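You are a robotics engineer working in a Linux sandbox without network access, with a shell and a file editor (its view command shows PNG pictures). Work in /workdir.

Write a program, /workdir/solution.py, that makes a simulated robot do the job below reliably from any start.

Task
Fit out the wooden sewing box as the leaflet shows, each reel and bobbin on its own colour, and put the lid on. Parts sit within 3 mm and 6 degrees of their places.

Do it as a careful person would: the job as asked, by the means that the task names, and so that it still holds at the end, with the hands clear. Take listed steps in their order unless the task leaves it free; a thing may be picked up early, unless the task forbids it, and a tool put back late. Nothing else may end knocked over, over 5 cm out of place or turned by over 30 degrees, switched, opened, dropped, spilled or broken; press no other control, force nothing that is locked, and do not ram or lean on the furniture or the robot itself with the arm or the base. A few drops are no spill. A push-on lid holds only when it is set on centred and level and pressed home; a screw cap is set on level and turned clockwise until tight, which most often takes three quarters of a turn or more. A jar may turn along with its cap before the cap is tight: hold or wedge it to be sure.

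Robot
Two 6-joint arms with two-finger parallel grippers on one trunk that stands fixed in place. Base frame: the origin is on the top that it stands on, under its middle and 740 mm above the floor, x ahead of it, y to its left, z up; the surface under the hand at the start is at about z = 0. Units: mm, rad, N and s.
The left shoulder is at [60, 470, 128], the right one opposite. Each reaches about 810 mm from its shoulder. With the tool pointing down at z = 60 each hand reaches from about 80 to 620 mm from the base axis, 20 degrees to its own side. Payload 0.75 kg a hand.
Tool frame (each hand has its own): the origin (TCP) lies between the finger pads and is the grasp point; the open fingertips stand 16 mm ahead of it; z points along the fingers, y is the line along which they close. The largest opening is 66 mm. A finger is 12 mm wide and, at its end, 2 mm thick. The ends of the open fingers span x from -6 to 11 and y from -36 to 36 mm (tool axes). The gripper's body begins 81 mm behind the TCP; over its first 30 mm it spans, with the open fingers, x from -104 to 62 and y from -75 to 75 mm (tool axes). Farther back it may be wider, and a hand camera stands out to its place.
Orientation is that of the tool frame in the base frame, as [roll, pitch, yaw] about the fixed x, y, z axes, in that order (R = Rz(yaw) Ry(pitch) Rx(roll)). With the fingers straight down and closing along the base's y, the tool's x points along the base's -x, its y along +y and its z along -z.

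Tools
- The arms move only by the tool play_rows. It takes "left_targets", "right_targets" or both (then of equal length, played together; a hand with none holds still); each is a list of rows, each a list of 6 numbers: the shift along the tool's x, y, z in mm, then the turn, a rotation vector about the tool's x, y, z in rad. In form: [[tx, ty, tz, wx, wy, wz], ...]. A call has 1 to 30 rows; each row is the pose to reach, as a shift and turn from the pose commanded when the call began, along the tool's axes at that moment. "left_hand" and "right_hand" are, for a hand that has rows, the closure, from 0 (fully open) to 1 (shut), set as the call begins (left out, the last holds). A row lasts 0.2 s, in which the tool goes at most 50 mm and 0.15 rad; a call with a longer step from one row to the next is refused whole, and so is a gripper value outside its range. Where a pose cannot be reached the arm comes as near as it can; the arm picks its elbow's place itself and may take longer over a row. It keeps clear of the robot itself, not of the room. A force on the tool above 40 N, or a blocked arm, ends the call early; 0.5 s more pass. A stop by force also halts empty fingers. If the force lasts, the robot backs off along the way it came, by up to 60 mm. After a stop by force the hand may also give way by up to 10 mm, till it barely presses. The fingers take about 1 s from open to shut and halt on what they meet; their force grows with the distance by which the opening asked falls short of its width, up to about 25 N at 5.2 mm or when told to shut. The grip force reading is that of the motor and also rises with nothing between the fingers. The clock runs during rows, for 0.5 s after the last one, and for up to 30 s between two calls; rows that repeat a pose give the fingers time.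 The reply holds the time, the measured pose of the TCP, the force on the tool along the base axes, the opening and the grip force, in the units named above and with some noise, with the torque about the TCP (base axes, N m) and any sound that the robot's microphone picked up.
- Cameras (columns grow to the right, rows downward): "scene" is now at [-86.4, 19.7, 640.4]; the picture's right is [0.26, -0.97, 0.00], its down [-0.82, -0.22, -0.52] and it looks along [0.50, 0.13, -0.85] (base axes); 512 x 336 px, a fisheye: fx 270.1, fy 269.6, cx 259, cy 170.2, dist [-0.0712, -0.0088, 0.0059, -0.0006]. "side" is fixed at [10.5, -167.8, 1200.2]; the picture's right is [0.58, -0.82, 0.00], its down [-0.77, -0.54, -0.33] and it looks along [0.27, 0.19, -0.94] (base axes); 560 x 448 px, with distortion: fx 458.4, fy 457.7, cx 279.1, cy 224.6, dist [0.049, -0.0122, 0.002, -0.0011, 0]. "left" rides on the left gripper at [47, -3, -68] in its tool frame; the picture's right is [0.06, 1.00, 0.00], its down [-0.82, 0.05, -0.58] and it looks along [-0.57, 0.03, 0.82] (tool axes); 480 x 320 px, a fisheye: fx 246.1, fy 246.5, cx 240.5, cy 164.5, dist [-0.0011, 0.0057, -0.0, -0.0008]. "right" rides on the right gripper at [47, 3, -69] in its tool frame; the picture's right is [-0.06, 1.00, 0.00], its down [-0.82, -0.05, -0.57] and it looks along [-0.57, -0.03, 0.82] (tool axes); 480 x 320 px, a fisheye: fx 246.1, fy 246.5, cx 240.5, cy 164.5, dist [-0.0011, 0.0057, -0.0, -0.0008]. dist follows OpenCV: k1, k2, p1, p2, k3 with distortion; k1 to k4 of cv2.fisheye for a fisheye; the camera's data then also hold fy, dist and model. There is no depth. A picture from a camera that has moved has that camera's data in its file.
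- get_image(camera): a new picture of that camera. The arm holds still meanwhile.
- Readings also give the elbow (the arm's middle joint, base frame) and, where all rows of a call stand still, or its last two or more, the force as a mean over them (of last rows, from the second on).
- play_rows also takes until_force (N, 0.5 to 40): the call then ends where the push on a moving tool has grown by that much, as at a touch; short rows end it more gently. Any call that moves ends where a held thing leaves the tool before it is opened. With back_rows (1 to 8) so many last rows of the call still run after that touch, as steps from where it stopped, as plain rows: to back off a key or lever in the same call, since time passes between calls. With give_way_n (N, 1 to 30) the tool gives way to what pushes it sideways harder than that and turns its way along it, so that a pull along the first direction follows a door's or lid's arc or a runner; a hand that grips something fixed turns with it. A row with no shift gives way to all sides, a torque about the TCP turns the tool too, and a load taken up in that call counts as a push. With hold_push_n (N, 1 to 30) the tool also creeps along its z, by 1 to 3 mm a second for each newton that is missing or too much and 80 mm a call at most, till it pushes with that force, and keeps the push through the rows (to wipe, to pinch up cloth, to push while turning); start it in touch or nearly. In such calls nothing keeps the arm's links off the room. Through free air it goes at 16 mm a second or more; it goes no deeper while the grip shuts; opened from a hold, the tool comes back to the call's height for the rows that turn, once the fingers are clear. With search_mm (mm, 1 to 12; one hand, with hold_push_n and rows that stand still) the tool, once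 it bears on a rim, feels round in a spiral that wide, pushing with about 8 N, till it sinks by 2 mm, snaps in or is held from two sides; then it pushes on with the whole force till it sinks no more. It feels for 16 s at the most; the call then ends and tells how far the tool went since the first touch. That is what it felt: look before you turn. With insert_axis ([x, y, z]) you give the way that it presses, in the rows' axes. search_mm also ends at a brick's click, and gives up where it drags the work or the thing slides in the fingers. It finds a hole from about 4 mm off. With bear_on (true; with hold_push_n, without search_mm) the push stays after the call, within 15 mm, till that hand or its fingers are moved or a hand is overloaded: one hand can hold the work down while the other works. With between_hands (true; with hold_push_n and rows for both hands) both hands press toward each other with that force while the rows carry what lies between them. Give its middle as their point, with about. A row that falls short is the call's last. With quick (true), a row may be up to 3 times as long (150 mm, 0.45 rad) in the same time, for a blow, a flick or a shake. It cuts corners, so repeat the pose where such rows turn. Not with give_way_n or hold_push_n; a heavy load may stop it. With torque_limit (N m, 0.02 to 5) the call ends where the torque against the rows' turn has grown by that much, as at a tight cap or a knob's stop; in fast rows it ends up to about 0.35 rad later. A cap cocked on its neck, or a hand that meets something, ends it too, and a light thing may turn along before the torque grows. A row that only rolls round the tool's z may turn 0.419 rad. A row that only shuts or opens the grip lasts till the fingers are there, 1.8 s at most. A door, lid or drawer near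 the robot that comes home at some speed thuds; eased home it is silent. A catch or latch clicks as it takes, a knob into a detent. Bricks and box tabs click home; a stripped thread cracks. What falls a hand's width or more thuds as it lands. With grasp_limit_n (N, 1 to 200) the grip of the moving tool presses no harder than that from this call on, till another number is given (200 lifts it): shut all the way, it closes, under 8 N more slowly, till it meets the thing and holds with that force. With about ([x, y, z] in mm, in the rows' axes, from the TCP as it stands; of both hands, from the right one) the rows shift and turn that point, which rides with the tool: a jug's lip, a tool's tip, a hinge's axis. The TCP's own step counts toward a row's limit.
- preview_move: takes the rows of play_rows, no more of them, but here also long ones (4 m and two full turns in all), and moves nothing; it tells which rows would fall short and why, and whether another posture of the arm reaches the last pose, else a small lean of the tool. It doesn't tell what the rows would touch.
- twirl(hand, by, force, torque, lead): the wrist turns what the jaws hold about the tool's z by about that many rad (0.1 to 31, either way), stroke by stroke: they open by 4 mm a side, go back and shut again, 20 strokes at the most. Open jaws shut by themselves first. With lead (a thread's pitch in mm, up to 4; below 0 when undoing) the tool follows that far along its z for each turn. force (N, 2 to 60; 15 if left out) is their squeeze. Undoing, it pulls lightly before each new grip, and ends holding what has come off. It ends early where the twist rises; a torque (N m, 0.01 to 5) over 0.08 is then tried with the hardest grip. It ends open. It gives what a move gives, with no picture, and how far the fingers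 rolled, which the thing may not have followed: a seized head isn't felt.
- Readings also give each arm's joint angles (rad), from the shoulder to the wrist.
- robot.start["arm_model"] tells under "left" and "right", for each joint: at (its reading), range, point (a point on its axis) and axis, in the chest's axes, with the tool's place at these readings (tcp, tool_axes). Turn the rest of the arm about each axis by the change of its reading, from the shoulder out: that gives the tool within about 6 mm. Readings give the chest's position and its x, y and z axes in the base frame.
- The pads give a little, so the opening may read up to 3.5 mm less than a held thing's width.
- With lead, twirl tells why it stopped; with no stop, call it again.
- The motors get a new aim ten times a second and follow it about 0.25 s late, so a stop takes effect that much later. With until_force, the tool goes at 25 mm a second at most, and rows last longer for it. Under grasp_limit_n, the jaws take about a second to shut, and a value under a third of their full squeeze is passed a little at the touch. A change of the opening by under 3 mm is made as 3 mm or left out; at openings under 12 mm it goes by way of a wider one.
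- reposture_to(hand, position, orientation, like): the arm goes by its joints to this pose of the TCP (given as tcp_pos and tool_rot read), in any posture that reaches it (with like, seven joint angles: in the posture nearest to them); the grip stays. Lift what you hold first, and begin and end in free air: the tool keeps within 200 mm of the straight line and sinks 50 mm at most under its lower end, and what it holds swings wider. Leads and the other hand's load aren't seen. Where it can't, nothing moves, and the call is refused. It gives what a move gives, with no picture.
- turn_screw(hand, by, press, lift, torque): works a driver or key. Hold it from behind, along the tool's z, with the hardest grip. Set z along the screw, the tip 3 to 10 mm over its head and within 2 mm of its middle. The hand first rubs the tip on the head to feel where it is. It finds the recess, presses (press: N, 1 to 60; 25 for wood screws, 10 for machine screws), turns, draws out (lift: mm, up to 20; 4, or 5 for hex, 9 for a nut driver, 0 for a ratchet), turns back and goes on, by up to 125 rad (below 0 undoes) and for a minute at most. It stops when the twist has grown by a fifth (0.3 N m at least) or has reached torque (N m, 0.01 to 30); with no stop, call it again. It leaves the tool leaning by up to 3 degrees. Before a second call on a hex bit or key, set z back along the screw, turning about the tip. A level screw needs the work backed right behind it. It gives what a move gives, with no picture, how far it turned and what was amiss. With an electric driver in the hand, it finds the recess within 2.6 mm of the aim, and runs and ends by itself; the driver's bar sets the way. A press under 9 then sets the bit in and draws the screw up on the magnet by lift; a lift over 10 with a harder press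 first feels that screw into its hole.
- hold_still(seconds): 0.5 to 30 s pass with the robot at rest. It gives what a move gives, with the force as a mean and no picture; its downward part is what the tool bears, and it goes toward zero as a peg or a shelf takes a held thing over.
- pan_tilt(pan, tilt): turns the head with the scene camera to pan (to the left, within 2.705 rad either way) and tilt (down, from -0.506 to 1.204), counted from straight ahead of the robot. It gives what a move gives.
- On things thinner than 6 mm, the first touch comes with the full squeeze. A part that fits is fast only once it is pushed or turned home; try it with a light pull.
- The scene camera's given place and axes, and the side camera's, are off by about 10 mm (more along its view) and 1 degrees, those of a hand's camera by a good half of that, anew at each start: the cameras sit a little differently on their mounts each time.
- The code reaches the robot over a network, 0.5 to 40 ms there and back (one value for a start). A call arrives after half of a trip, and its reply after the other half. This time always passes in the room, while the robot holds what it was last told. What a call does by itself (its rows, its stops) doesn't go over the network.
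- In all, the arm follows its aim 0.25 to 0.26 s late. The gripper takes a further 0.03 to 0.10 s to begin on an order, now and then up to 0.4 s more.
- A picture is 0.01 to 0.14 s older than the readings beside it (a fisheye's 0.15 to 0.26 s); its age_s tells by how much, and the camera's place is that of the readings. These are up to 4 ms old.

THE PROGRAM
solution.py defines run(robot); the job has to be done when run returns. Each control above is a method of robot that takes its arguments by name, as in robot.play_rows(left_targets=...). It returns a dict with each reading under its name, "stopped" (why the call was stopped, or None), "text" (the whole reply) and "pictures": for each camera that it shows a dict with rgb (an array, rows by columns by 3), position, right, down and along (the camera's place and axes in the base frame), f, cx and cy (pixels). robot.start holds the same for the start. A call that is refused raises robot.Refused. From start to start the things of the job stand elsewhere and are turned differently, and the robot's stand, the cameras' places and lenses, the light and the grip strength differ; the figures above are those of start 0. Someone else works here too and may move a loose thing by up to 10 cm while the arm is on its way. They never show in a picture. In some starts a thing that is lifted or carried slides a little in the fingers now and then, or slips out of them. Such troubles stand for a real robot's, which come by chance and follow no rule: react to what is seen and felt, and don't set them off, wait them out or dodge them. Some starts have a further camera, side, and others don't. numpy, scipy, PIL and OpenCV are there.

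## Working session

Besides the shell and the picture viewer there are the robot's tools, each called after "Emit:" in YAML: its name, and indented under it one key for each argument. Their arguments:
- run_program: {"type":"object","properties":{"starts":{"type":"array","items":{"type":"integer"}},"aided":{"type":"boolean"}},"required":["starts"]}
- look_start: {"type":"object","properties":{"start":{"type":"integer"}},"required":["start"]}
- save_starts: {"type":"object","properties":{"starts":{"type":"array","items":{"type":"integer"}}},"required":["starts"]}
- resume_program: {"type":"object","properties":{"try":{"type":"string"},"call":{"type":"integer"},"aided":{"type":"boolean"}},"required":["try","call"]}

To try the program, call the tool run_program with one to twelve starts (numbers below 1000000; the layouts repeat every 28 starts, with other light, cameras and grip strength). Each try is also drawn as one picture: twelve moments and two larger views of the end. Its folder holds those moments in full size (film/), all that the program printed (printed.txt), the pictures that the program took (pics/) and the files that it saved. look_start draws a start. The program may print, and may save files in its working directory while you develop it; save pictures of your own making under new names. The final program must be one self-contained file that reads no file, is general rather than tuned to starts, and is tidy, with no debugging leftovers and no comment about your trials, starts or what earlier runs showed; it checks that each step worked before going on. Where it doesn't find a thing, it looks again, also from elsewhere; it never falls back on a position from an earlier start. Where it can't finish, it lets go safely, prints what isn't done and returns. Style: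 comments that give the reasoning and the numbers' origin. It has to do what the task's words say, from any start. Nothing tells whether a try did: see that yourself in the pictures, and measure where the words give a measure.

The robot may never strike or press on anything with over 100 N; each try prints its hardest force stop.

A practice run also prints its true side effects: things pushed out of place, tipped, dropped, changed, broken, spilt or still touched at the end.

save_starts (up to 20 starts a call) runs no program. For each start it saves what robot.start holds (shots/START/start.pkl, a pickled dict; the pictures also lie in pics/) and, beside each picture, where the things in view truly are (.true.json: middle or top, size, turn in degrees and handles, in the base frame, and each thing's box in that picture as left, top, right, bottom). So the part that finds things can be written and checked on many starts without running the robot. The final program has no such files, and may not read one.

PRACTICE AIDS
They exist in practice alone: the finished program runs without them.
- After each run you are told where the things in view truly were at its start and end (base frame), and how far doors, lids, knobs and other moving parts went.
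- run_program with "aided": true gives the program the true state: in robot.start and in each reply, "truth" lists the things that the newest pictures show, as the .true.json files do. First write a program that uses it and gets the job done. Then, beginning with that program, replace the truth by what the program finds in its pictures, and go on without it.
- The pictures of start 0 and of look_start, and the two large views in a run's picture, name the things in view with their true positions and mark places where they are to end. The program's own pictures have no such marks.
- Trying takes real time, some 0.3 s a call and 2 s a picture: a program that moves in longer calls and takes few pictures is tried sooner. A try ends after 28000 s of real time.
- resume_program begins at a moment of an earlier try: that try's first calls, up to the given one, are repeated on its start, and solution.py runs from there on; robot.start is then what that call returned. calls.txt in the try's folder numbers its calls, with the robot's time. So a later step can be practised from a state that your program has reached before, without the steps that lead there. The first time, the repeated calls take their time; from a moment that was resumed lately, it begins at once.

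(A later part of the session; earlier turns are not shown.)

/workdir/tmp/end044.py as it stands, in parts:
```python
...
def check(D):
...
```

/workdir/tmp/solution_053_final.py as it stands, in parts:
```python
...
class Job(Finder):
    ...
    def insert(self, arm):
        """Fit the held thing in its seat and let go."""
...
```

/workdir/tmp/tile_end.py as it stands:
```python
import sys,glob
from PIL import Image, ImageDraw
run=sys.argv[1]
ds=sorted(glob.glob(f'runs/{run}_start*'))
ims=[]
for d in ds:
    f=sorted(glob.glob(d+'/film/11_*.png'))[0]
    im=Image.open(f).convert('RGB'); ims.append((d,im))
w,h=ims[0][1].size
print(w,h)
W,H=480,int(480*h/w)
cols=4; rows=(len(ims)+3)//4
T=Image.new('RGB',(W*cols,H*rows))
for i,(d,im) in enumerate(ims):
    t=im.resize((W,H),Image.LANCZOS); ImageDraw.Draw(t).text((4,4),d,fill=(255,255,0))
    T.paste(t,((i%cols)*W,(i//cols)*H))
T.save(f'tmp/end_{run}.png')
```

```bash
cd /workdir; cat > tmp/end054.py <<'E'
import sys; sys.path.insert(0,'tmp')
from end044 import check
D={
218:[(320,-35,-12),(320,-35,168),(363,-44,78),(276,-26,78),(223,30),(314,31),(435,-14),(343,-15),(395,-6),(306,-7),(262,22),(351,23),(223,-60),(397,-96),(292,-73),(330,-82)],
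225:[(326,56,-92),(326,57,88),(324,12,-2),(327,100,-2),(374,163),(389,74),(367,-52),(351,37),(369,-13),(351,75),(372,123),(388,35),(286,144),(279,-30),(282,77),(281,37)],
227:[(286,-12,-87),(286,-12,93),(288,-55,3),(284,32,3),(325,99),(348,10),(335,-117),(311,-29),(333,-77),(310,9),(327,59),(350,-27),(239,74),(246,-103),(241,5),(243,-33)],
228:[(278,44,-95),(277,44,85),(273,0,175),(282,88,-5),(331,148),(342,58),(312,-68),(301,23),(315,-28),(304,60),(328,108),(339,19),(243,136),(225,-40),(236,67),(232,28)],
210:[(262,41,-82),(262,41,98),(268,-3,-172),(256,84,-172),(290,154),(321,69),(321,-60),(290,26),(316,-20),(284,64),(296,115),(327,32),(205,121),(231,-52),(216,53),(222,14)],
215:[(325,44,-83),(325,44,97),(331,1,7),(320,87,-173),(355,157),(385,71),(382,-57),(352,29),(377,-18),(347,66),(360,117),(390,33),(270,124),(293,-48),(278,58),(284,18)],
246:[(319,-35,-12),(319,-35,169),(362,-43,78),(276,-26,78),(222,30),(313,30),(434,-13),(343,-14),(395,-5),(306,-7),(262,22),(351,23),(222,-60),(397,-95),(291,-73),(330,-82)],
203:[(192,-8,-84),(192,-8,96),(196,-52,-174),(187,36,-174),(224,103),(252,17),(246,-111),(218,-24),(242,-72),(215,13),(228,64),(256,-21),(137,76),(157,-100),(145,8),(149,-32)],
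204:[(229,61,170),(229,61,-10),(186,70,-100),(273,54,80),(327,-1),(236,-4),(115,37),(206,41),(154,30),(243,34),(288,7),(199,3),(323,88),(151,120),(257,102),(217,108)],
205:[(243,8,32),(243,8,32),(280,32,122),(206,-15,122),(128,-12),(193,51),(311,103),(245,40),(277,82),(213,20),(162,9),(225,72),(192,-75),(341,18),(249,-40),(284,-18)],
206:[(319,-30,-173),(319,-30,7),(275,-35,97),(363,-25,97),(432,-60),(346,-89),(218,-87),(304,-57),(258,-82),(341,-52),(392,-65),(308,-95),(401,27),(226,3),(334,17),(294,11)],
207:[(206,35,93),(206,35,93),(203,79,3),(208,-9,-177),(168,-75),(144,12),(155,141),(180,53),(158,100),(181,15),(166,-35),(142,51),(254,-50),(244,126),(250,19),(248,57)],
208:[(378,55,-80),(378,55,-80),(385,11,-170),(371,98,10),(403,168),(437,84),(440,-44),(406,40),(433,-5),(400,78),(410,130),(443,47),(319,132),(350,-39),(330,67),(338,28)],
}
check(D)
E
python tmp/end054.py; python tmp/tile_end.py 054
```

```text
218 raw worst 1.8 (pin)  refined worst 1.7 (pin)  pin 1.7 tape 0.1  divider angles [0, 0, 0] short sides -1.0
225 raw worst 1.7 (pin)  refined worst 2.2 (pin)  pin 2.2 tape 0.4  divider angles [0, 0, 0] short sides -1.0
227 raw worst 1.6 (pin)  refined worst 1.5 (tape)  pin 1.1 tape 1.5  divider angles [0, 0, 0] short sides -1.0
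228 raw worst 1.5 (tape)  refined worst 1.4 (pin)  pin 1.4 tape 0.8  divider angles [0, 0, 0] short sides -1.0
210 raw worst 1.7 (thimble)  refined worst 1.5 (thimble)  pin 1.0 tape 0.5  divider angles [0, 0, 0] short sides -1.0
215 raw worst 2.1 (pin)  refined worst 2.1 (pin)  pin 2.1 tape 0.8  divider angles [0, 0, 0] short sides -1.0
246 raw worst 1.8 (pin)  refined worst 2.3 (pin)  pin 2.3 tape 0.5  divider angles [1, 0, 0] short sides -1.0
203 raw worst 2.3 (pin)  refined worst 2.2 (pin)  pin 2.2 tape 0.5  divider angles [0, 0, 0] short sides -1.0
204 raw worst 1.4 (s1)  refined worst 1.3 (pin)  pin 1.3 tape 0.9  divider angles [0, 0, 0] short sides -1.0
205 raw worst 1.1 (bb)  refined worst 0.8 (needle)  pin 0.7 tape 0.5  divider angles [0, 0, 0] short sides -1.0
206 raw worst 2.6 (pin)  refined worst 2.1 (pin)  pin 2.1 tape 0.4  divider angles [0, 0, 0] short sides -1.0
207 raw worst 1.9 (thimble)  refined worst 1.4 (thimble)  pin 0.7 tape 0.7  divider angles [0, 0, 0] short sides -1.0
208 raw worst 2.1 (pin)  refined worst 2.1 (pin)  pin 2.1 tape 0.6  divider angles [0, 0, 0] short sides -1.0
640 400
```

View /workdir/tmp/end_054.png

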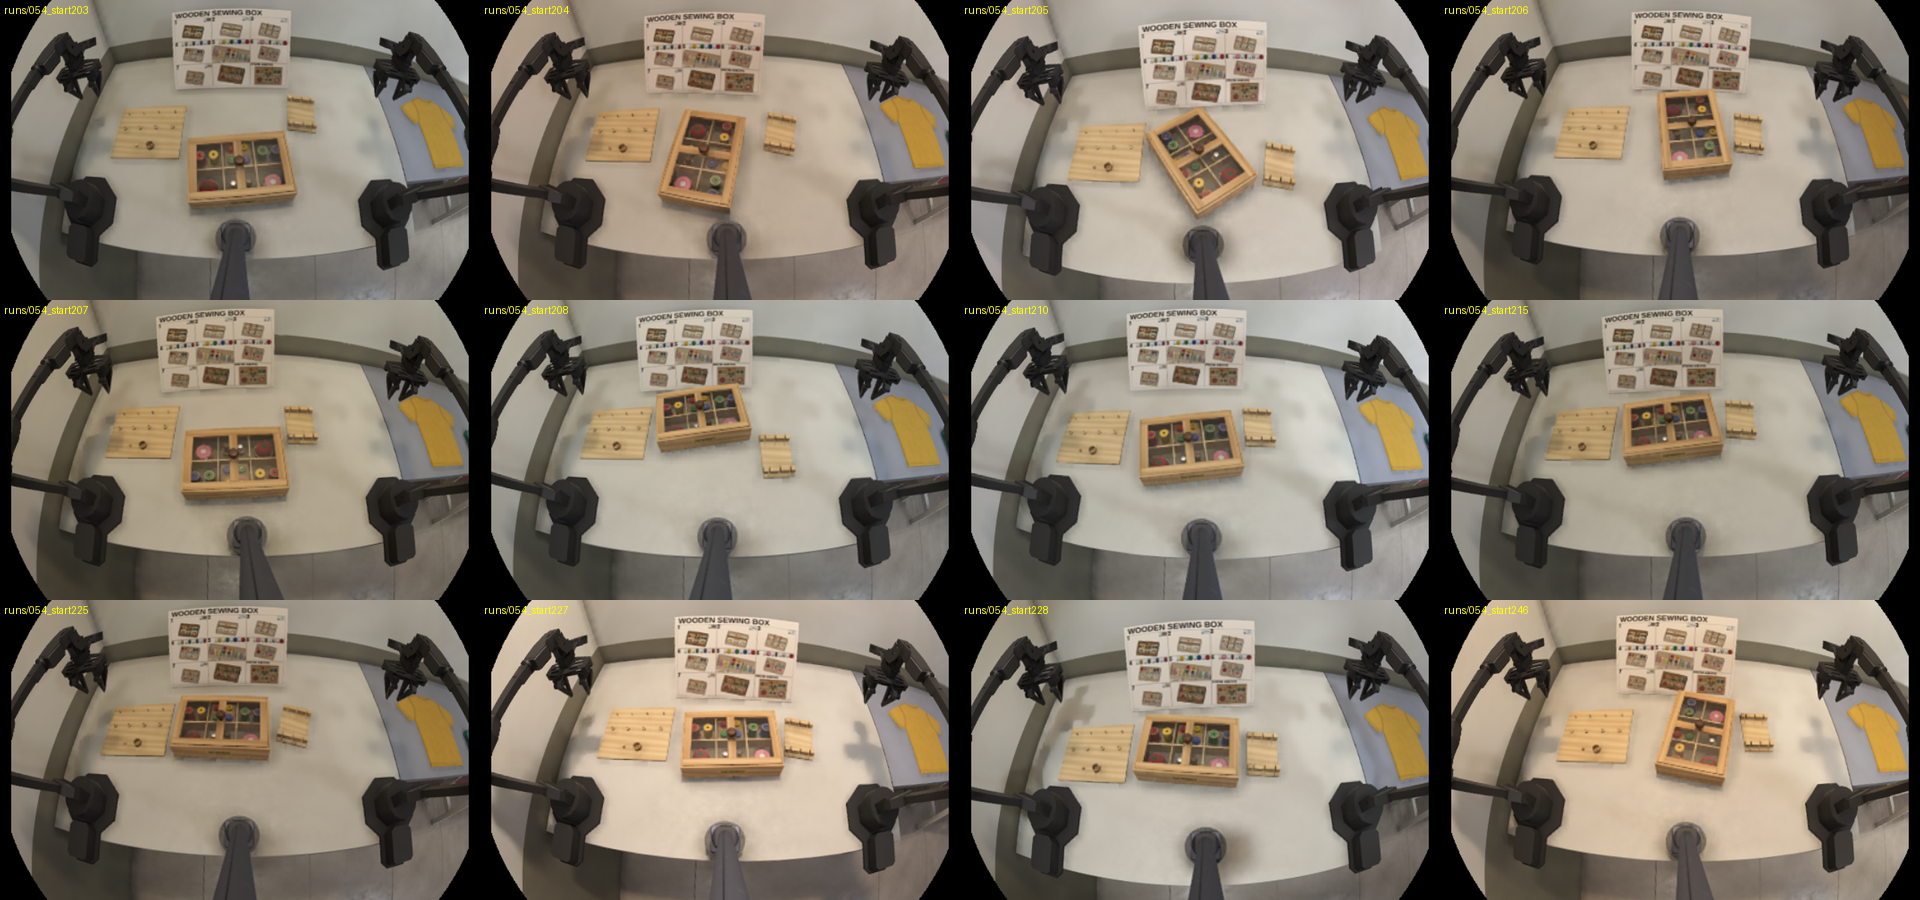

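Emit:
run_program:
  starts: [209,211,212,213,214,216,217,219,220,221,222,223]

```text
start 209: the program ran to its end; ended at 1063 s after 1017 calls; force stops 0; side effects: none; picture: runs/055_start209/film.png
truly, at the start (base frame, mm): wooden sewing box middle [218.0, 20.0, 34.0], turned -5.0 degrees; long divider middle [364.0, -207.0, 30.0], turned 0.0 degrees; short divider middle [364.0, -175.0, 30.0], turned 0.0 degrees; short divider middle [364.0, -143.0, 30.0], turned 0.0 degrees; red cotton reel middle [534.0, 417.0, 22.0], turned -156.0 degrees; red plastic bobbin middle [354.0, 265.0, 21.0], turned -90.0 degrees; blue cotton reel middle [159.0, 299.0, 22.0], turned 125.0 degrees; blue plastic bobbin middle [354.0, 445.0, 21.0], turned -90.0 degrees; green cotton reel middle [158.0, 361.0, 22.0], turned 28.0 degrees; green plastic bobbin middle [354.0, 385.0, 21.0], turned -90.0 degrees; yellow cotton reel middle [582.0, 350.0, 22.0], turned -128.0 degrees; yellow plastic bobbin middle [354.0, 325.0, 21.0], turned -90.0 degrees; pincushion middle [479.0, 532.0, 18.0], turned 95.0 degrees; round tape measure middle [233.0, 249.0, 17.0], turned 18.0 degrees; silver thimble middle [536.0, 299.0, 11.0], turned 172.0 degrees; needle case middle [249.0, 319.0, 33.0], turned 154.0 degrees
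truly, at the end (base frame, mm): wooden sewing box middle [218.0, 20.0, 34.0], turned -5.0 degrees; long divider middle [218.0, 20.0, 32.0], turned -5.0 degrees; short divider middle [262.0, 16.0, 32.0], turned 85.0 degrees; short divider middle [174.0, 24.0, 32.0], turned 85.0 degrees; red cotton reel middle [114.0, 73.0, 32.0], turned 44.0 degrees; red plastic bobbin middle [204.0, 85.0, 44.0], turned -140.0 degrees; blue cotton reel middle [329.0, 55.0, 32.0], turned -87.0 degrees; blue plastic bobbin middle [240.0, 43.0, 44.0], turned -82.0 degrees; green cotton reel middle [289.0, 58.0, 32.0], turned 52.0 degrees; green plastic bobbin middle [201.0, 46.0, 44.0], turned -38.0 degrees; yellow cotton reel middle [154.0, 69.0, 32.0], turned 54.0 degrees; yellow plastic bobbin middle [242.0, 81.0, 44.0], turned 129.0 degrees; pincushion middle [125.0, -17.0, 28.0], turned -58.0 degrees; round tape measure middle [301.0, -31.0, 21.0], turned 54.0 degrees; silver thimble middle [194.0, -21.0, 41.0], turned 132.0 degrees; needle case middle [234.0, -26.0, 35.0], turned 14.0 degrees
the yellow reel has been moved
The box is fitted out and its lid is on.

start 211: the program ran to its end; ended at 1620 s after 1636 calls; force stops 0; side effects: none; picture: runs/055_start211/film.png
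truly, at the start (base frame, mm): wooden sewing box middle [339.0, 39.0, 34.0], turned -88.0 degrees; long divider middle [277.0, -205.0, 30.0], turned 2.0 degrees; short divider middle [276.0, -173.0, 30.0], turned 2.0 degrees; short divider middle [275.0, -142.0, 30.0], turned 2.0 degrees; red cotton reel middle [462.0, 285.0, 14.0], turned -92.0 degrees; red plastic bobbin middle [343.0, 250.0, 21.0], turned -88.0 degrees; blue cotton reel middle [191.0, 343.0, 14.0], turned 91.0 degrees; blue plastic bobbin middle [337.0, 430.0, 21.0], turned -88.0 degrees; green cotton reel middle [457.0, 510.0, 22.0], turned 155.0 degrees; green plastic bobbin middle [339.0, 370.0, 21.0], turned -88.0 degrees; yellow cotton reel middle [475.0, 66.0, 22.0], turned -73.0 degrees; yellow plastic bobbin middle [341.0, 310.0, 21.0], turned -88.0 degrees; pincushion middle [177.0, 554.0, 18.0], turned -102.0 degrees; round tape measure middle [229.0, 241.0, 19.0], turned 48.0 degrees; silver thimble middle [491.0, 210.0, 11.0], turned 178.0 degrees; needle case middle [505.0, 304.0, 25.0], turned -123.0 degrees
truly, at the end (base frame, mm): wooden sewing box middle [340.0, 39.0, 34.0], turned -88.0 degrees; long divider middle [340.0, 39.0, 32.0], turned 92.0 degrees; short divider middle [341.0, -5.0, 32.0], turned 2.0 degrees; short divider middle [339.0, 83.0, 32.0], turned 2.0 degrees; red cotton reel middle [381.0, 149.0, 32.0], turned -74.0 degrees; red plastic bobbin middle [403.0, 60.0, 44.0], turned 140.0 degrees; blue cotton reel middle [388.0, -67.0, 32.0], turned -38.0 degrees; blue plastic bobbin middle [365.0, 22.0, 44.0], turned -75.0 degrees; green cotton reel middle [386.0, -27.0, 32.0], turned 65.0 degrees; green plastic bobbin middle [364.0, 60.0, 44.0], turned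 -104.0 degrees; yellow cotton reel middle [382.0, 109.0, 32.0], turned -163.0 degrees; yellow plastic bobbin middle [403.0, 23.0, 44.0], turned 94.0 degrees; pincushion middle [294.0, 125.0, 28.0], turned -35.0 degrees; round tape measure middle [299.0, -51.0, 21.0], turned -31.0 degrees; silver thimble middle [296.0, 57.0, 41.0], turned 149.0 degrees; needle case middle [297.0, 18.0, 35.0], turned -166.0 degrees
the red bobbin would not go in
the lid would not go in
The box is fitted out and its lid is on.

start 212: the program ran to its end; ended at 1335 s after 1258 calls; force stops 0; side effects: none; picture: runs/055_start212/film.png
truly, at the start (base frame, mm): wooden sewing box middle [305.0, 16.0, 34.0], turned 0.0 degrees; long divider middle [312.0, -205.0, 30.0], turned 21.0 degrees; short divider middle [300.0, -175.0, 30.0], turned 21.0 degrees; short divider middle [289.0, -146.0, 30.0], turned 21.0 degrees; red cotton reel middle [493.0, 210.0, 22.0], turned 78.0 degrees; red plastic bobbin middle [354.0, 215.0, 21.0], turned -90.0 degrees; blue cotton reel middle [570.0, 365.0, 22.0], turned 91.0 degrees; blue plastic bobbin middle [354.0, 395.0, 21.0], turned -90.0 degrees; green cotton reel middle [342.0, 511.0, 22.0], turned 170.0 degrees; green plastic bobbin middle [354.0, 335.0, 21.0], turned -90.0 degrees; yellow cotton reel middle [198.0, 182.0, 22.0], turned 19.0 degrees; yellow plastic bobbin middle [354.0, 275.0, 21.0], turned -90.0 degrees; pincushion middle [260.0, 426.0, 26.0], turned 127.0 degrees; round tape measure middle [381.0, 160.0, 15.0], turned 164.0 degrees; silver thimble middle [433.0, 263.0, 19.0], turned -53.0 degrees; needle case middle [414.0, 455.0, 9.0], turned -1.0 degrees
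truly, at the end (base frame, mm): wooden sewing box middle [305.0, 16.0, 34.0], turned 0.0 degrees; long divider middle [305.0, 16.0, 32.0], turned 0.0 degrees; short divider middle [349.0, 17.0, 32.0], turned 90.0 degrees; short divider middle [261.0, 17.0, 32.0], turned 90.0 degrees; red cotton reel middle [197.0, 61.0, 32.0], turned -65.0 degrees; red plastic bobbin middle [286.0, 79.0, 44.0], turned -124.0 degrees; blue cotton reel middle [413.0, 61.0, 32.0], turned 96.0 degrees; blue plastic bobbin middle [324.0, 42.0, 44.0], turned -90.0 degrees; green cotton reel middle [373.0, 61.0, 32.0], turned -125.0 degrees; green plastic bobbin middle [286.0, 41.0, 44.0], turned -80.0 degrees; yellow cotton reel middle [237.0, 61.0, 32.0], turned 79.0 degrees; yellow plastic bobbin middle [324.0, 80.0, 44.0], turned -146.0 degrees; pincushion middle [217.0, -29.0, 28.0], turned 31.0 degrees; round tape measure middle [394.0, -27.0, 21.0], turned -42.0 degrees; silver thimble middle [285.0, -26.0, 41.0], turned -11.0 degrees; needle case middle [325.0, -28.0, 35.0], turned -46.0 degrees
The box is fitted out and its lid is on.

start 213: the program ran to its end; ended at 1024 s after 1013 calls; force stops 0; side effects: none; picture: runs/055_start213/film.png
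truly, at the start (base frame, mm): wooden sewing box middle [228.0, 48.0, 34.0], turned 26.0 degrees; long divider middle [351.0, -204.0, 30.0], turned 5.0 degrees; short divider middle [348.0, -172.0, 30.0], turned 5.0 degrees; short divider middle [345.0, -141.0, 30.0], turned 5.0 degrees; red cotton reel middle [442.0, 432.0, 30.0], turned 75.0 degrees; red plastic bobbin middle [354.0, 265.0, 21.0], turned -90.0 degrees; blue cotton reel middle [484.0, 208.0, 22.0], turned -159.0 degrees; blue plastic bobbin middle [354.0, 445.0, 21.0], turned -90.0 degrees; green cotton reel middle [167.0, 378.0, 22.0], turned 106.0 degrees; green plastic bobbin middle [354.0, 385.0, 21.0], turned -90.0 degrees; yellow cotton reel middle [241.0, 584.0, 22.0], turned -43.0 degrees; yellow plastic bobbin middle [354.0, 325.0, 21.0], turned -90.0 degrees; pincushion middle [532.0, 294.0, 18.0], turned -86.0 degrees; round tape measure middle [418.0, 561.0, 11.0], turned -169.0 degrees; silver thimble middle [584.0, 439.0, 11.0], turned -68.0 degrees; needle case middle [243.0, 317.0, 33.0], turned -31.0 degrees
truly, at the end (base frame, mm): wooden sewing box middle [228.0, 48.0, 34.0], turned 27.0 degrees; long divider middle [228.0, 48.0, 32.0], turned -153.0 degrees; short divider middle [268.0, 68.0, 32.0], turned 117.0 degrees; short divider middle [189.0, 28.0, 32.0], turned 117.0 degrees; red cotton reel middle [112.0, 39.0, 32.0], turned -50.0 degrees; red plastic bobbin middle [182.0, 96.0, 44.0], turned -123.0 degrees; blue cotton reel middle [305.0, 136.0, 32.0], turned 83.0 degrees; blue plastic bobbin middle [233.0, 79.0, 44.0], turned -142.0 degrees; green cotton reel middle [269.0, 117.0, 32.0], turned 161.0 degrees; green plastic bobbin middle [200.0, 62.0, 44.0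], turned -170.0 degrees; yellow cotton reel middle [147.0, 57.0, 32.0], turned 85.0 degrees; yellow plastic bobbin middle [216.0, 113.0, 44.0], turned -121.0 degrees; pincushion middle [169.0, -33.0, 28.0], turned -161.0 degrees; round tape measure middle [327.0, 48.0, 21.0], turned 142.0 degrees; silver thimble middle [228.0, 1.0, 41.0], turned 123.0 degrees; needle case middle [266.0, 17.0, 35.0], turned 16.0 degrees
the yellow reel has been moved
The box is fitted out and its lid is on.

start 214: the program ran to its end; ended at 1182 s after 1081 calls; force stops 0; side effects: none; picture: runs/055_start214/film.png
truly, at the start (base frame, mm): wooden sewing box middle [279.0, -9.0, 34.0], turned -90.0 degrees; long divider middle [309.0, -281.0, 30.0], turned -15.0 degrees; short divider middle [317.0, -250.0, 30.0], turned -15.0 degrees; short divider middle [325.0, -219.0, 30.0], turned -15.0 degrees; red cotton reel middle [100.0, 29.0, 22.0], turned -100.0 degrees; red plastic bobbin middle [304.0, 215.0, 21.0], turned -90.0 degrees; blue cotton reel middle [393.0, 221.0, 30.0], turned -126.0 degrees; blue plastic bobbin middle [304.0, 395.0, 21.0], turned -90.0 degrees; green cotton reel middle [246.0, 402.0, 30.0], turned -157.0 degrees; green plastic bobbin middle [304.0, 335.0, 21.0], turned -90.0 degrees; yellow cotton reel middle [396.0, 505.0, 22.0], turned 39.0 degrees; yellow plastic bobbin middle [304.0, 275.0, 21.0], turned -90.0 degrees; pincushion middle [64.0, 219.0, 18.0], turned 49.0 degrees; round tape measure middle [407.0, 335.0, 16.0], turned -64.0 degrees; silver thimble middle [94.0, 115.0, 11.0], turned 0.0 degrees; needle case middle [548.0, 218.0, 25.0], turned -34.0 degrees
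truly, at the end (base frame, mm): wooden sewing box middle [281.0, -9.0, 34.0], turned -90.0 degrees; long divider middle [281.0, -9.0, 32.0], turned 90.0 degrees; short divider middle [281.0, -52.0, 32.0], turned 1.0 degrees; short divider middle [280.0, 36.0, 32.0], turned 1.0 degrees; red cotton reel middle [324.0, 100.0, 32.0], turned 139.0 degrees; red plastic bobbin middle [344.0, 11.0, 44.0], turned 130.0 degrees; blue cotton reel middle [326.0, -116.0, 32.0], turned 173.0 degrees; blue plastic bobbin middle [306.0, -27.0, 44.0], turned 12.0 degrees; green cotton reel middle [326.0, -76.0, 32.0], turned -170.0 degrees; green plastic bobbin middle [306.0, 11.0, 44.0], turned -120.0 degrees; yellow cotton reel middle [325.0, 60.0, 32.0], turned 11.0 degrees; yellow plastic bobbin middle [344.0, -27.0, 44.0], turned -75.0 degrees; pincushion middle [236.0, 81.0, 28.0], turned -164.0 degrees; round tape measure middle [238.0, -97.0, 21.0], turned -140.0 degrees; silver thimble middle [237.0, 11.0, 41.0], turned 60.0 degrees; needle case middle [237.0, -30.0, 35.0], turned -147.0 degrees
The box is fitted out and its lid is on.

start 216: the program ran to its end; ended at 1135 s after 1074 calls; force stops 0; side effects: none; picture: runs/055_start216/film.png
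truly, at the start (base frame, mm): wooden sewing box middle [233.0, 3.0, 34.0], turned 96.0 degrees; long divider middle [311.0, -250.0, 30.0], turned 6.0 degrees; short divider middle [307.0, -218.0, 30.0], turned 6.0 degrees; short divider middle [304.0, -186.0, 30.0], turned 6.0 degrees; red cotton reel middle [199.0, 335.0, 30.0], turned -136.0 degrees; red plastic bobbin middle [304.0, 215.0, 21.0], turned -90.0 degrees; blue cotton reel middle [321.0, 484.0, 22.0], turned -78.0 degrees; blue plastic bobbin middle [304.0, 395.0, 21.0], turned -90.0 degrees; green cotton reel middle [260.0, 349.0, 30.0], turned -128.0 degrees; green plastic bobbin middle [304.0, 335.0, 21.0], turned -90.0 degrees; yellow cotton reel middle [219.0, 494.0, 22.0], turned 109.0 degrees; yellow plastic bobbin middle [304.0, 275.0, 21.0], turned -90.0 degrees; pincushion middle [535.0, 334.0, 18.0], turned 158.0 degrees; round tape measure middle [116.0, 240.0, 11.0], turned -26.0 degrees; silver thimble middle [446.0, 393.0, 11.0], turned 59.0 degrees; needle case middle [343.0, 332.0, 33.0], turned -70.0 degrees
truly, at the end (base frame, mm): wooden sewing box middle [231.0, 5.0, 34.0], turned 96.0 degrees; long divider middle [231.0, 5.0, 32.0], turned 96.0 degrees; short divider middle [227.0, 49.0, 32.0], turned 6.0 degrees; short divider middle [236.0, -39.0, 32.0], turned 6.0 degrees; red cotton reel middle [199.0, -107.0, 32.0], turned -101.0 degrees; red plastic bobbin middle [171.0, -20.0, 44.0], turned 173.0 degrees; blue cotton reel middle [176.0, 107.0, 32.0], turned -162.0 degrees; blue plastic bobbin middle [204.0, 21.0, 44.0], turned -141.0 degrees; green cotton reel middle [180.0, 68.0, 32.0], turned -122.0 degrees; green plastic bobbin middle [209.0, -17.0, 44.0],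 turned -92.0 degrees; yellow cotton reel middle [194.0, -68.0, 32.0], turned -139.0 degrees; yellow plastic bobbin middle [167.0, 17.0, 44.0], turned 68.0 degrees; pincushion middle [284.0, -79.0, 28.0], turned 130.0 degrees; round tape measure middle [266.0, 98.0, 21.0], turned -140.0 degrees; silver thimble middle [277.0, -11.0, 41.0], turned -85.0 degrees; needle case middle [274.0, 29.0, 35.0], turned -122.0 degrees
The box is fitted out and its lid is on.

start 217: the program ran to its end; ended at 1187 s after 1162 calls; force stops 0; side effects: none; picture: runs/055_start217/film.png
truly, at the start (base frame, mm): wooden sewing box middle [246.0, 42.0, 34.0], turned -167.0 degrees; long divider middle [324.0, -207.0, 30.0], turned 2.0 degrees; short divider middle [322.0, -175.0, 30.0], turned 2.0 degrees; short divider middle [321.0, -143.0, 30.0], turned 2.0 degrees; red cotton reel middle [467.0, 344.0, 22.0], turned 151.0 degrees; red plastic bobbin middle [354.0, 265.0, 21.0], turned -90.0 degrees; blue cotton reel middle [119.0, 204.0, 22.0], turned 90.0 degrees; blue plastic bobbin middle [354.0, 445.0, 21.0], turned -90.0 degrees; green cotton reel middle [553.0, 462.0, 22.0], turned -17.0 degrees; green plastic bobbin middle [354.0, 385.0, 21.0], turned -90.0 degrees; yellow cotton reel middle [491.0, 210.0, 22.0], turned 103.0 degrees; yellow plastic bobbin middle [354.0, 325.0, 21.0], turned -90.0 degrees; pincushion middle [231.0, 461.0, 23.0], turned 66.0 degrees; round tape measure middle [165.0, 346.0, 11.0], turned 47.0 degrees; silver thimble middle [341.0, 204.0, 9.0], turned 179.0 degrees; needle case middle [292.0, 392.0, 33.0], turned -153.0 degrees
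truly, at the end (base frame, mm): wooden sewing box middle [246.0, 42.0, 34.0], turned -167.0 degrees; long divider middle [246.0, 42.0, 32.0], turned -167.0 degrees; short divider middle [203.0, 32.0, 32.0], turned 103.0 degrees; short divider middle [289.0, 52.0, 32.0], turned 103.0 degrees; red cotton reel middle [362.0, 24.0, 32.0], turned -180.0 degrees; red plastic bobbin middle [279.0, -16.0, 44.0], turned -121.0 degrees; blue cotton reel middle [151.0, -25.0, 32.0], turned 44.0 degrees; blue plastic bobbin middle [233.0, 14.0, 44.0], turned -76.0 degrees; green cotton reel middle [190.0, -16.0, 32.0], turned -180.0 degrees; green plastic bobbin middle [270.0, 22.0, 44.0], turned -154.0 degrees; yellow cotton reel middle [322.0, 15.0, 32.0], turned 147.0 degrees; yellow plastic bobbin middle [242.0, -24.0, 44.0], turned -121.0 degrees; pincushion middle [323.0, 106.0, 28.0], turned -15.0 degrees; round tape measure middle [150.0, 65.0, 21.0], turned 102.0 degrees; silver thimble middle [256.0, 91.0, 41.0], turned 174.0 degrees; needle case middle [217.0, 80.0, 35.0], turned 55.0 degrees
The box is fitted out and its lid is on.

start 219: the program ran to its end; ended at 1228 s after 1154 calls; force stops 0; side effects: none; picture: runs/055_start219/film.png
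truly, at the start (base frame, mm): wooden sewing box middle [217.0, 45.0, 34.0], turned -91.0 degrees; long divider middle [330.0, -217.0, 30.0], turned 17.0 degrees; short divider middle [320.0, -186.0, 30.0], turned 17.0 degrees; short divider middle [311.0, -156.0, 30.0], turned 17.0 degrees; red cotton reel middle [436.0, 169.0, 22.0], turned -74.0 degrees; red plastic bobbin middle [354.0, 265.0, 21.0], turned -90.0 degrees; blue cotton reel middle [292.0, 208.0, 14.0], turned 180.0 degrees; blue plastic bobbin middle [354.0, 445.0, 21.0], turned -90.0 degrees; green cotton reel middle [406.0, 355.0, 30.0], turned -1.0 degrees; green plastic bobbin middle [354.0, 385.0, 21.0], turned -90.0 degrees; yellow cotton reel middle [313.0, 397.0, 30.0], turned -175.0 degrees; yellow plastic bobbin middle [354.0, 325.0, 21.0], turned -90.0 degrees; pincushion middle [117.0, 296.0, 18.0], turned -158.0 degrees; round tape measure middle [343.0, 550.0, 11.0], turned -178.0 degrees; silver thimble middle [214.0, 439.0, 11.0], turned -144.0 degrees; needle case middle [343.0, 166.0, 25.0], turned 89.0 degrees
truly, at the end (base frame, mm): wooden sewing box middle [217.0, 45.0, 34.0], turned -91.0 degrees; long divider middle [217.0, 45.0, 32.0], turned 89.0 degrees; short divider middle [216.0, 2.0, 32.0], turned 179.0 degrees; short divider middle [218.0, 89.0, 32.0], turned -2.0 degrees; red cotton reel middle [264.0, 152.0, 32.0], turned -126.0 degrees; red plastic bobbin middle [281.0, 63.0, 44.0], turned -81.0 degrees; blue cotton reel middle [258.0, -63.0, 32.0], turned -58.0 degrees; blue plastic bobbin middle [241.0, 26.0, 44.0], turned -85.0 degrees; green cotton reel middle [259.0, -23.0, 32.0], turned -35.0 degrees; green plastic bobbin middle [243.0, 64.0, 44.0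], turned -174.0 degrees; yellow cotton reel middle [263.0, 113.0, 32.0], turned 95.0 degrees; yellow plastic bobbin middle [279.0, 25.0, 44.0], turned -33.0 degrees; pincushion middle [174.0, 136.0, 28.0], turned -175.0 degrees; round tape measure middle [171.0, -42.0, 21.0], turned 16.0 degrees; silver thimble middle [174.0, 66.0, 41.0], turned 94.0 degrees; needle case middle [173.0, 26.0, 35.0], turned 133.0 degrees
the fingers missed the short divider
the fingers missed the short divider
The box is fitted out and its lid is on.

start 220: the program ran to its end; ended at 1123 s after 1083 calls; force stops 0; side effects: none; picture: runs/055_start220/film.png
truly, at the start (base frame, mm): wooden sewing box middle [224.0, 55.0, 34.0], turned 91.0 degrees; long divider middle [304.0, -201.0, 30.0], turned 5.0 degrees; short divider middle [301.0, -169.0, 30.0], turned 5.0 degrees; short divider middle [299.0, -137.0, 30.0], turned 5.0 degrees; red cotton reel middle [388.0, 114.0, 22.0], turned 11.0 degrees; red plastic bobbin middle [354.0, 265.0, 21.0], turned -90.0 degrees; blue cotton reel middle [474.0, 271.0, 22.0], turned -70.0 degrees; blue plastic bobbin middle [354.0, 445.0, 21.0], turned -90.0 degrees; green cotton reel middle [443.0, 519.0, 14.0], turned -177.0 degrees; green plastic bobbin middle [354.0, 385.0, 21.0], turned -90.0 degrees; yellow cotton reel middle [494.0, 389.0, 22.0], turned 44.0 degrees; yellow plastic bobbin middle [354.0, 325.0, 21.0], turned -90.0 degrees; pincushion middle [220.0, 436.0, 21.0], turned 128.0 degrees; round tape measure middle [187.0, 290.0, 11.0], turned -143.0 degrees; silver thimble middle [436.0, 185.0, 11.0], turned -123.0 degrees; needle case middle [317.0, 387.0, 33.0], turned -65.0 degrees
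truly, at the end (base frame, mm): wooden sewing box middle [224.0, 55.0, 34.0], turned 91.0 degrees; long divider middle [224.0, 55.0, 32.0], turned 91.0 degrees; short divider middle [224.0, 99.0, 32.0], turned -179.0 degrees; short divider middle [224.0, 11.0, 32.0], turned -180.0 degrees; red cotton reel middle [181.0, -53.0, 32.0], turned 1.0 degrees; red plastic bobbin middle [161.0, 35.0, 44.0], turned 162.0 degrees; blue cotton reel middle [178.0, 162.0, 32.0], turned -133.0 degrees; blue plastic bobbin middle [198.0, 74.0, 44.0], turned -98.0 degrees; green cotton reel middle [179.0, 122.0, 32.0], turned -177.0 degrees; green plastic bobbin middle [199.0, 35.0, 44.0], turned 125.0 degrees; yellow cotton reel middle [180.0, -13.0, 32.0], turned -46.0 degrees; yellow plastic bobbin middle [161.0, 74.0, 44.0], turned 107.0 degrees; pincushion middle [267.0, -32.0, 28.0], turned 22.0 degrees; round tape measure middle [267.0, 144.0, 21.0], turned 8.0 degrees; silver thimble middle [268.0, 34.0, 41.0], turned -168.0 degrees; needle case middle [267.0, 76.0, 35.0], turned -146.0 degrees
stopped in row 5 (right hand): the held thing left the tool; the commanded pose is now the measured one
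The box is fitted out and its lid is on.

start 221: the program ran to its end; ended at 1081 s after 1087 calls; force stops 0; side effects: none; picture: runs/055_start221/film.png
truly, at the start (base frame, mm): wooden sewing box middle [269.0, 24.0, 34.0], turned 172.0 degrees; long divider middle [300.0, -200.0, 30.0], turned -8.0 degrees; short divider middle [305.0, -168.0, 30.0], turned -8.0 degrees; short divider middle [309.0, -136.0, 30.0], turned -8.0 degrees; red cotton reel middle [199.0, 214.0, 22.0], turned 0.0 degrees; red plastic bobbin middle [354.0, 265.0, 21.0], turned -90.0 degrees; blue cotton reel middle [90.0, 257.0, 22.0], turned -27.0 degrees; blue plastic bobbin middle [354.0, 445.0, 21.0], turned -90.0 degrees; green cotton reel middle [603.0, 388.0, 22.0], turned 155.0 degrees; green plastic bobbin middle [354.0, 385.0, 21.0], turned -90.0 degrees; yellow cotton reel middle [457.0, 7.0, 22.0], turned -89.0 degrees; yellow plastic bobbin middle [354.0, 325.0, 21.0], turned -90.0 degrees; pincushion middle [364.0, 192.0, 18.0], turned -121.0 degrees; round tape measure middle [400.0, 542.0, 11.0], turned 40.0 degrees; silver thimble middle [214.0, 536.0, 11.0], turned -114.0 degrees; needle case middle [271.0, 174.0, 25.0], turned 120.0 degrees
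truly, at the end (base frame, mm): wooden sewing box middle [269.0, 24.0, 34.0], turned 172.0 degrees; long divider middle [269.0, 23.0, 32.0], turned 172.0 degrees; short divider middle [225.0, 30.0, 32.0], turned 82.0 degrees; short divider middle [313.0, 18.0, 32.0], turned 82.0 degrees; red cotton reel middle [369.0, -35.0, 32.0], turned 49.0 degrees; red plastic bobbin middle [278.0, -42.0, 44.0], turned 32.0 degrees; blue cotton reel middle [155.0, -5.0, 32.0], turned -33.0 degrees; blue plastic bobbin middle [246.0, 2.0, 44.0], turned -85.0 degrees; green cotton reel middle [195.0, -10.0, 32.0], turned -16.0 degrees; green plastic bobbin middle [283.0, -4.0, 44.0], turned -111.0 degrees; yellow cotton reel middle [330.0, -29.0, 32.0], turned -65.0 degrees; yellow plastic bobbin middle [241.0, -37.0, 44.0], turned 6.0 degrees; pincushion middle [362.0, 55.0, 28.0], turned 157.0 degrees; round tape measure middle [187.0, 80.0, 21.0], turned 151.0 degrees; silver thimble middle [305.0, 65.0, 44.0], turned -103.0 degrees; needle case middle [261.0, 68.0, 39.0], turned 83.0 degrees
The box is fitted out and its lid is on.

start 222: the program ran to its end; ended at 1600 s after 1466 calls; force stops 0; side effects: none; picture: runs/055_start222/film.png
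truly, at the start (base frame, mm): wooden sewing box middle [314.0, 13.0, 34.0], turned -95.0 degrees; long divider middle [337.0, -269.0, 30.0], turned 4.0 degrees; short divider middle [335.0, -237.0, 30.0], turned 4.0 degrees; short divider middle [333.0, -205.0, 30.0], turned 4.0 degrees; red cotton reel middle [392.0, 374.0, 30.0], turned -42.0 degrees; red plastic bobbin middle [304.0, 215.0, 21.0], turned -90.0 degrees; blue cotton reel middle [187.0, 470.0, 14.0], turned -173.0 degrees; blue plastic bobbin middle [304.0, 395.0, 21.0], turned -90.0 degrees; green cotton reel middle [441.0, 199.0, 14.0], turned -84.0 degrees; green plastic bobbin middle [304.0, 335.0, 21.0], turned -90.0 degrees; yellow cotton reel middle [488.0, 237.0, 22.0], turned -4.0 degrees; yellow plastic bobbin middle [304.0, 275.0, 21.0], turned -90.0 degrees; pincushion middle [11.0, 280.0, 18.0], turned 155.0 degrees; round tape measure middle [567.0, 249.0, 11.0], turned 19.0 degrees; silver thimble middle [390.0, 464.0, 11.0], turned 16.0 degrees; needle case middle [270.0, 259.0, 33.0], turned 174.0 degrees
truly, at the end (base frame, mm): wooden sewing box middle [314.0, 13.0, 34.0], turned -95.0 degrees; long divider middle [314.0, 13.0, 32.0], turned 85.0 degrees; short divider middle [311.0, -31.0, 32.0], turned -5.0 degrees; short divider middle [318.0, 57.0, 32.0], turned 175.0 degrees; red cotton reel middle [368.0, 116.0, 32.0], turned -115.0 degrees; red plastic bobbin middle [379.0, 26.0, 44.0], turned 164.0 degrees; blue cotton reel middle [349.0, -99.0, 32.0], turned 84.0 degrees; blue plastic bobbin middle [338.0, -8.0, 44.0], turned 59.0 degrees; green cotton reel middle [352.0, -59.0, 32.0], turned 107.0 degrees; green plastic bobbin middle [341.0, 29.0, 44.0], turned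 -152.0 degrees; yellow cotton reel middle [364.0, 76.0, 32.0], turned 7.0 degrees; yellow plastic bobbin middle [375.0, -12.0, 44.0], turned -154.0 degrees; pincushion middle [278.0, 104.0, 28.0], turned -138.0 degrees; round tape measure middle [263.0, -70.0, 21.0], turned 7.0 degrees; silver thimble middle [272.0, 36.0, 41.0], turned -79.0 degrees; needle case middle [269.0, -4.0, 35.0], turned 111.0 degrees
the lid would not go in
The box is fitted out and its lid is on.

start 223: the program ran to its end; ended at 1101 s after 1115 calls; force stops 0; side effects: none; picture: runs/055_start223/film.png
truly, at the start (base frame, mm): wooden sewing box middle [282.0, 6.0, 34.0], turned 87.0 degrees; long divider middle [357.0, -254.0, 30.0], turned 5.0 degrees; short divider middle [355.0, -222.0, 30.0], turned 5.0 degrees; short divider middle [352.0, -190.0, 30.0], turned 5.0 degrees; red cotton reel middle [469.0, 224.0, 22.0], turned -34.0 degrees; red plastic bobbin middle [354.0, 215.0, 21.0], turned -90.0 degrees; blue cotton reel middle [179.0, 187.0, 22.0], turned 171.0 degrees; blue plastic bobbin middle [354.0, 395.0, 21.0], turned -90.0 degrees; green cotton reel middle [437.0, 98.0, 22.0], turned -78.0 degrees; green plastic bobbin middle [354.0, 335.0, 21.0], turned -90.0 degrees; yellow cotton reel middle [493.0, 386.0, 22.0], turned -130.0 degrees; yellow plastic bobbin middle [354.0, 275.0, 21.0], turned -90.0 degrees; pincushion middle [169.0, 358.0, 18.0], turned -85.0 degrees; round tape measure middle [307.0, 499.0, 11.0], turned -31.0 degrees; silver thimble middle [401.0, 506.0, 11.0], turned -90.0 degrees; needle case middle [123.0, 294.0, 25.0], turned 2.0 degrees
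truly, at the end (base frame, mm): wooden sewing box middle [282.0, 5.0, 34.0], turned 87.0 degrees; long divider middle [282.0, 5.0, 32.0], turned 87.0 degrees; short divider middle [284.0, 49.0, 32.0], turned -3.0 degrees; short divider middle [280.0, -38.0, 32.0], turned -3.0 degrees; red cotton reel middle [233.0, -101.0, 32.0], turned -122.0 degrees; red plastic bobbin middle [219.0, -11.0, 44.0], turned 10.0 degrees; blue cotton reel middle [243.0, 116.0, 32.0], turned 137.0 degrees; blue plastic bobbin middle [258.0, 25.0, 44.0], turned 140.0 degrees; green cotton reel middle [241.0, 76.0, 32.0], turned -139.0 degrees; green plastic bobbin middle [256.0, -12.0, 44.0], turned -156.0 degrees; yellow cotton reel middle [235.0, -61.0, 32.0], turned -95.0 degrees; yellow plastic bobbin middle [220.0, 27.0, 44.0], turned -58.0 degrees; pincushion middle [321.0, -84.0, 28.0], turned 92.0 degrees; round tape measure middle [330.0, 92.0, 21.0], turned -17.0 degrees; silver thimble middle [325.0, -18.0, 41.0], turned 146.0 degrees; needle case middle [326.0, 23.0, 35.0], turned 102.0 degrees
the yellow reel has been moved
The box is fitted out and its lid is on.
```

```bash
cd /workdir; cat > tmp/end055.py <<'E'
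import sys; sys.path.insert(0,'tmp')
from end044 import check
D={
209:[(218,20,-5),(218,20,-5),(262,16,85),(174,24,85),(114,73),(204,85),(329,55),(240,43),(289,58),(201,46),(154,69),(242,81),(125,-17),(301,-31),(194,-21),(234,-26)],
211:[(340,39,-88),(340,39,92),(341,-5,2),(339,83,2),(381,149),(403,60),(388,-67),(365,22),(386,-27),(364,60),(382,109),(403,23),(294,125),(299,-51),(296,57),(297,18)],
212:[(305,16,0),(305,16,0),(349,17,90),(261,17,90),(197,61),(286,79),(413,61),(324,42),(373,61),(286,41),(237,61),(324,80),(217,-29),(394,-27),(285,-26),(325,-28)],
213:[(228,48,27),(228,48,-153),(268,68,117),(189,28,117),(112,39),(182,96),(305,136),(233,79),(269,117),(200,62),(147,57),(216,113),(169,-33),(327,48),(228,1),(266,17)],
214:[(281,-9,-90),(281,-9,90),(281,-52,1),(280,36,1),(324,100),(344,11),(326,-116),(306,-27),(326,-76),(306,11),(325,60),(344,-27),(236,81),(238,-97),(237,11),(237,-30)],
216:[(231,5,96),(231,5,96),(227,49,6),(236,-39,6),(199,-107),(171,-20),(176,107),(204,21),(180,68),(209,-17),(194,-68),(167,17),(284,-79),(266,98),(277,-11),(274,29)],
217:[(246,42,-167),(246,42,-167),(203,32,103),(289,52,103),(362,24),(279,-16),(151,-25),(233,14),(190,-16),(270,22),(322,15),(242,-24),(323,106),(150,65),(256,91),(217,80)],
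219:[(217,45,-91),(217,45,89),(216,2,179),(218,89,-2),(264,152),(281,63),(258,-63),(241,26),(259,-23),(243,64),(263,113),(279,25),(174,136),(171,-42),(174,66),(173,26)],
220:[(224,55,91),(224,55,91),(224,99,-179),(224,11,-180),(181,-53),(161,35),(178,162),(198,74),(179,122),(199,35),(180,-13),(161,74),(267,-32),(267,144),(268,34),(267,76)],
221:[(269,24,172),(269,23,172),(225,30,82),(313,18,82),(369,-35),(278,-42),(155,-5),(246,2),(195,-10),(283,-4),(330,-29),(241,-37),(362,55),(187,80),(305,65),(261,68)],
222:[(314,13,-95),(314,13,85),(311,-31,-5),(318,57,175),(368,116),(379,26),(349,-99),(338,-8),(352,-59),(341,29),(364,76),(375,-12),(278,104),(263,-70),(272,36),(269,-4)],
223:[(282,5,87),(282,5,87),(284,49,-3),(280,-38,-3),(233,-101),(219,-11),(243,116),(258,25),(241,76),(256,-12),(235,-61),(220,27),(321,-84),(330,92),(325,-18),(326,23)],
}
check(D)
E
python tmp/end055.py; ls runs/055_start221 runs/055_start221/film; ls runs/055_start221/pics | tail -40; cat runs/055_start221/printed.txt; ls src; wc -l src/*
```

```text
209 raw worst 1.7 (pin)  refined worst 1.7 (pin)  pin 1.7 tape 1.0  divider angles [0, 0, 0] short sides -1.0
211 raw worst 1.3 (bb)  refined worst 1.3 (pin)  pin 1.3 tape 1.2  divider angles [0, 0, 0] short sides -1.0
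212 raw worst 2.0 (thimble)  refined worst 1.5 (pin)  pin 1.5 tape 1.1  divider angles [0, 0, 0] short sides -1.0
213 raw worst 2.5 (thimble)  refined worst 2.3 (thimble)  pin 2.2 tape 0.7  divider angles [0, 0, 0] short sides -1.0
214 raw worst 2.2 (pin)  refined worst 1.9 (pin)  pin 1.9 tape 0.3  divider angles [0, 1, 1] short sides -1.0
216 raw worst 1.4 (needle)  refined worst 1.1 (tape)  pin 0.9 tape 1.1  divider angles [0, 0, 0] short sides -1.0
217 raw worst 1.8 (pin)  refined worst 1.7 (pin)  pin 1.7 tape 0.4  divider angles [0, 0, 0] short sides -1.0
219 raw worst 2.3 (pin)  refined worst 1.9 (pin)  pin 1.9 tape 0.7  divider angles [0, 0, 1] short sides -1.0
220 raw worst 2.5 (pin)  refined worst 1.8 (pin)  pin 1.8 tape 0.6  divider angles [0, 0, 1] short sides -1.0
221 raw worst 10.1 (thimble)  refined worst 10.5 (thimble)  pin 0.4 tape 0.8  divider angles [0, 0, 0] short sides -1.0
222 raw worst 1.1 (needle)  refined worst 1.0 (tape)  pin 0.6 tape 1.0  divider angles [0, 0, 0] short sides -1.0
223 raw worst 1.5 (tape)  refined worst 1.3 (thimble)  pin 1.2 tape 0.8  divider angles [0, 0, 0] short sides -1.0
runs/055_start221:
calls.txt
film
film.png
pics
printed.txt
solution.py

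runs/055_start221/film:
00_0s.png
01_32s.png
02_82s.png
03_137s.png
04_191s.png
05_264s.png
06_365s.png
07_502s.png
08_656s.png
09_811s.png
10_949s.png
11_1081s.png
839_left.json
839_left.png
845_left.json
845_left.png
848_left.json
848_left.png
857_left.json
857_left.png
859_left.json
859_left.png
862_left.json
862_left.png
885_left.json
885_left.png
909_left.json
909_left.png
911_left.json
911_left.png
913_left.json
913_left.png
915_left.json
915_left.png
922_left.json
922_left.png
925_left.json
925_left.png
934_left.json
934_left.png
936_left.json
936_left.png
939_left.json
939_left.png
958_left.json
958_left.png
983_left.json
983_left.png
989_left.json
989_left.png
992_left.json
992_left.png
The box is fitted out and its lid is on.
a_geom.py
b_shape.py
c_fit.py
d_chain.py
e_things.py
f_arm.py
g_box.py
g_match.py
h_room.py
i_plan.py
j_worker.py
k_find.py
l_job.py
   146 src/a_geom.py
   171 src/b_shape.py
   149 src/c_fit.py
    60 src/d_chain.py
   201 src/e_things.py
   282 src/f_arm.py
    44 src/g_box.py
   195 src/g_match.py
   110 src/h_room.py
   242 src/i_plan.py
   253 src/j_worker.py
   509 src/k_find.py
   498 src/l_job.py
  2860 total
```

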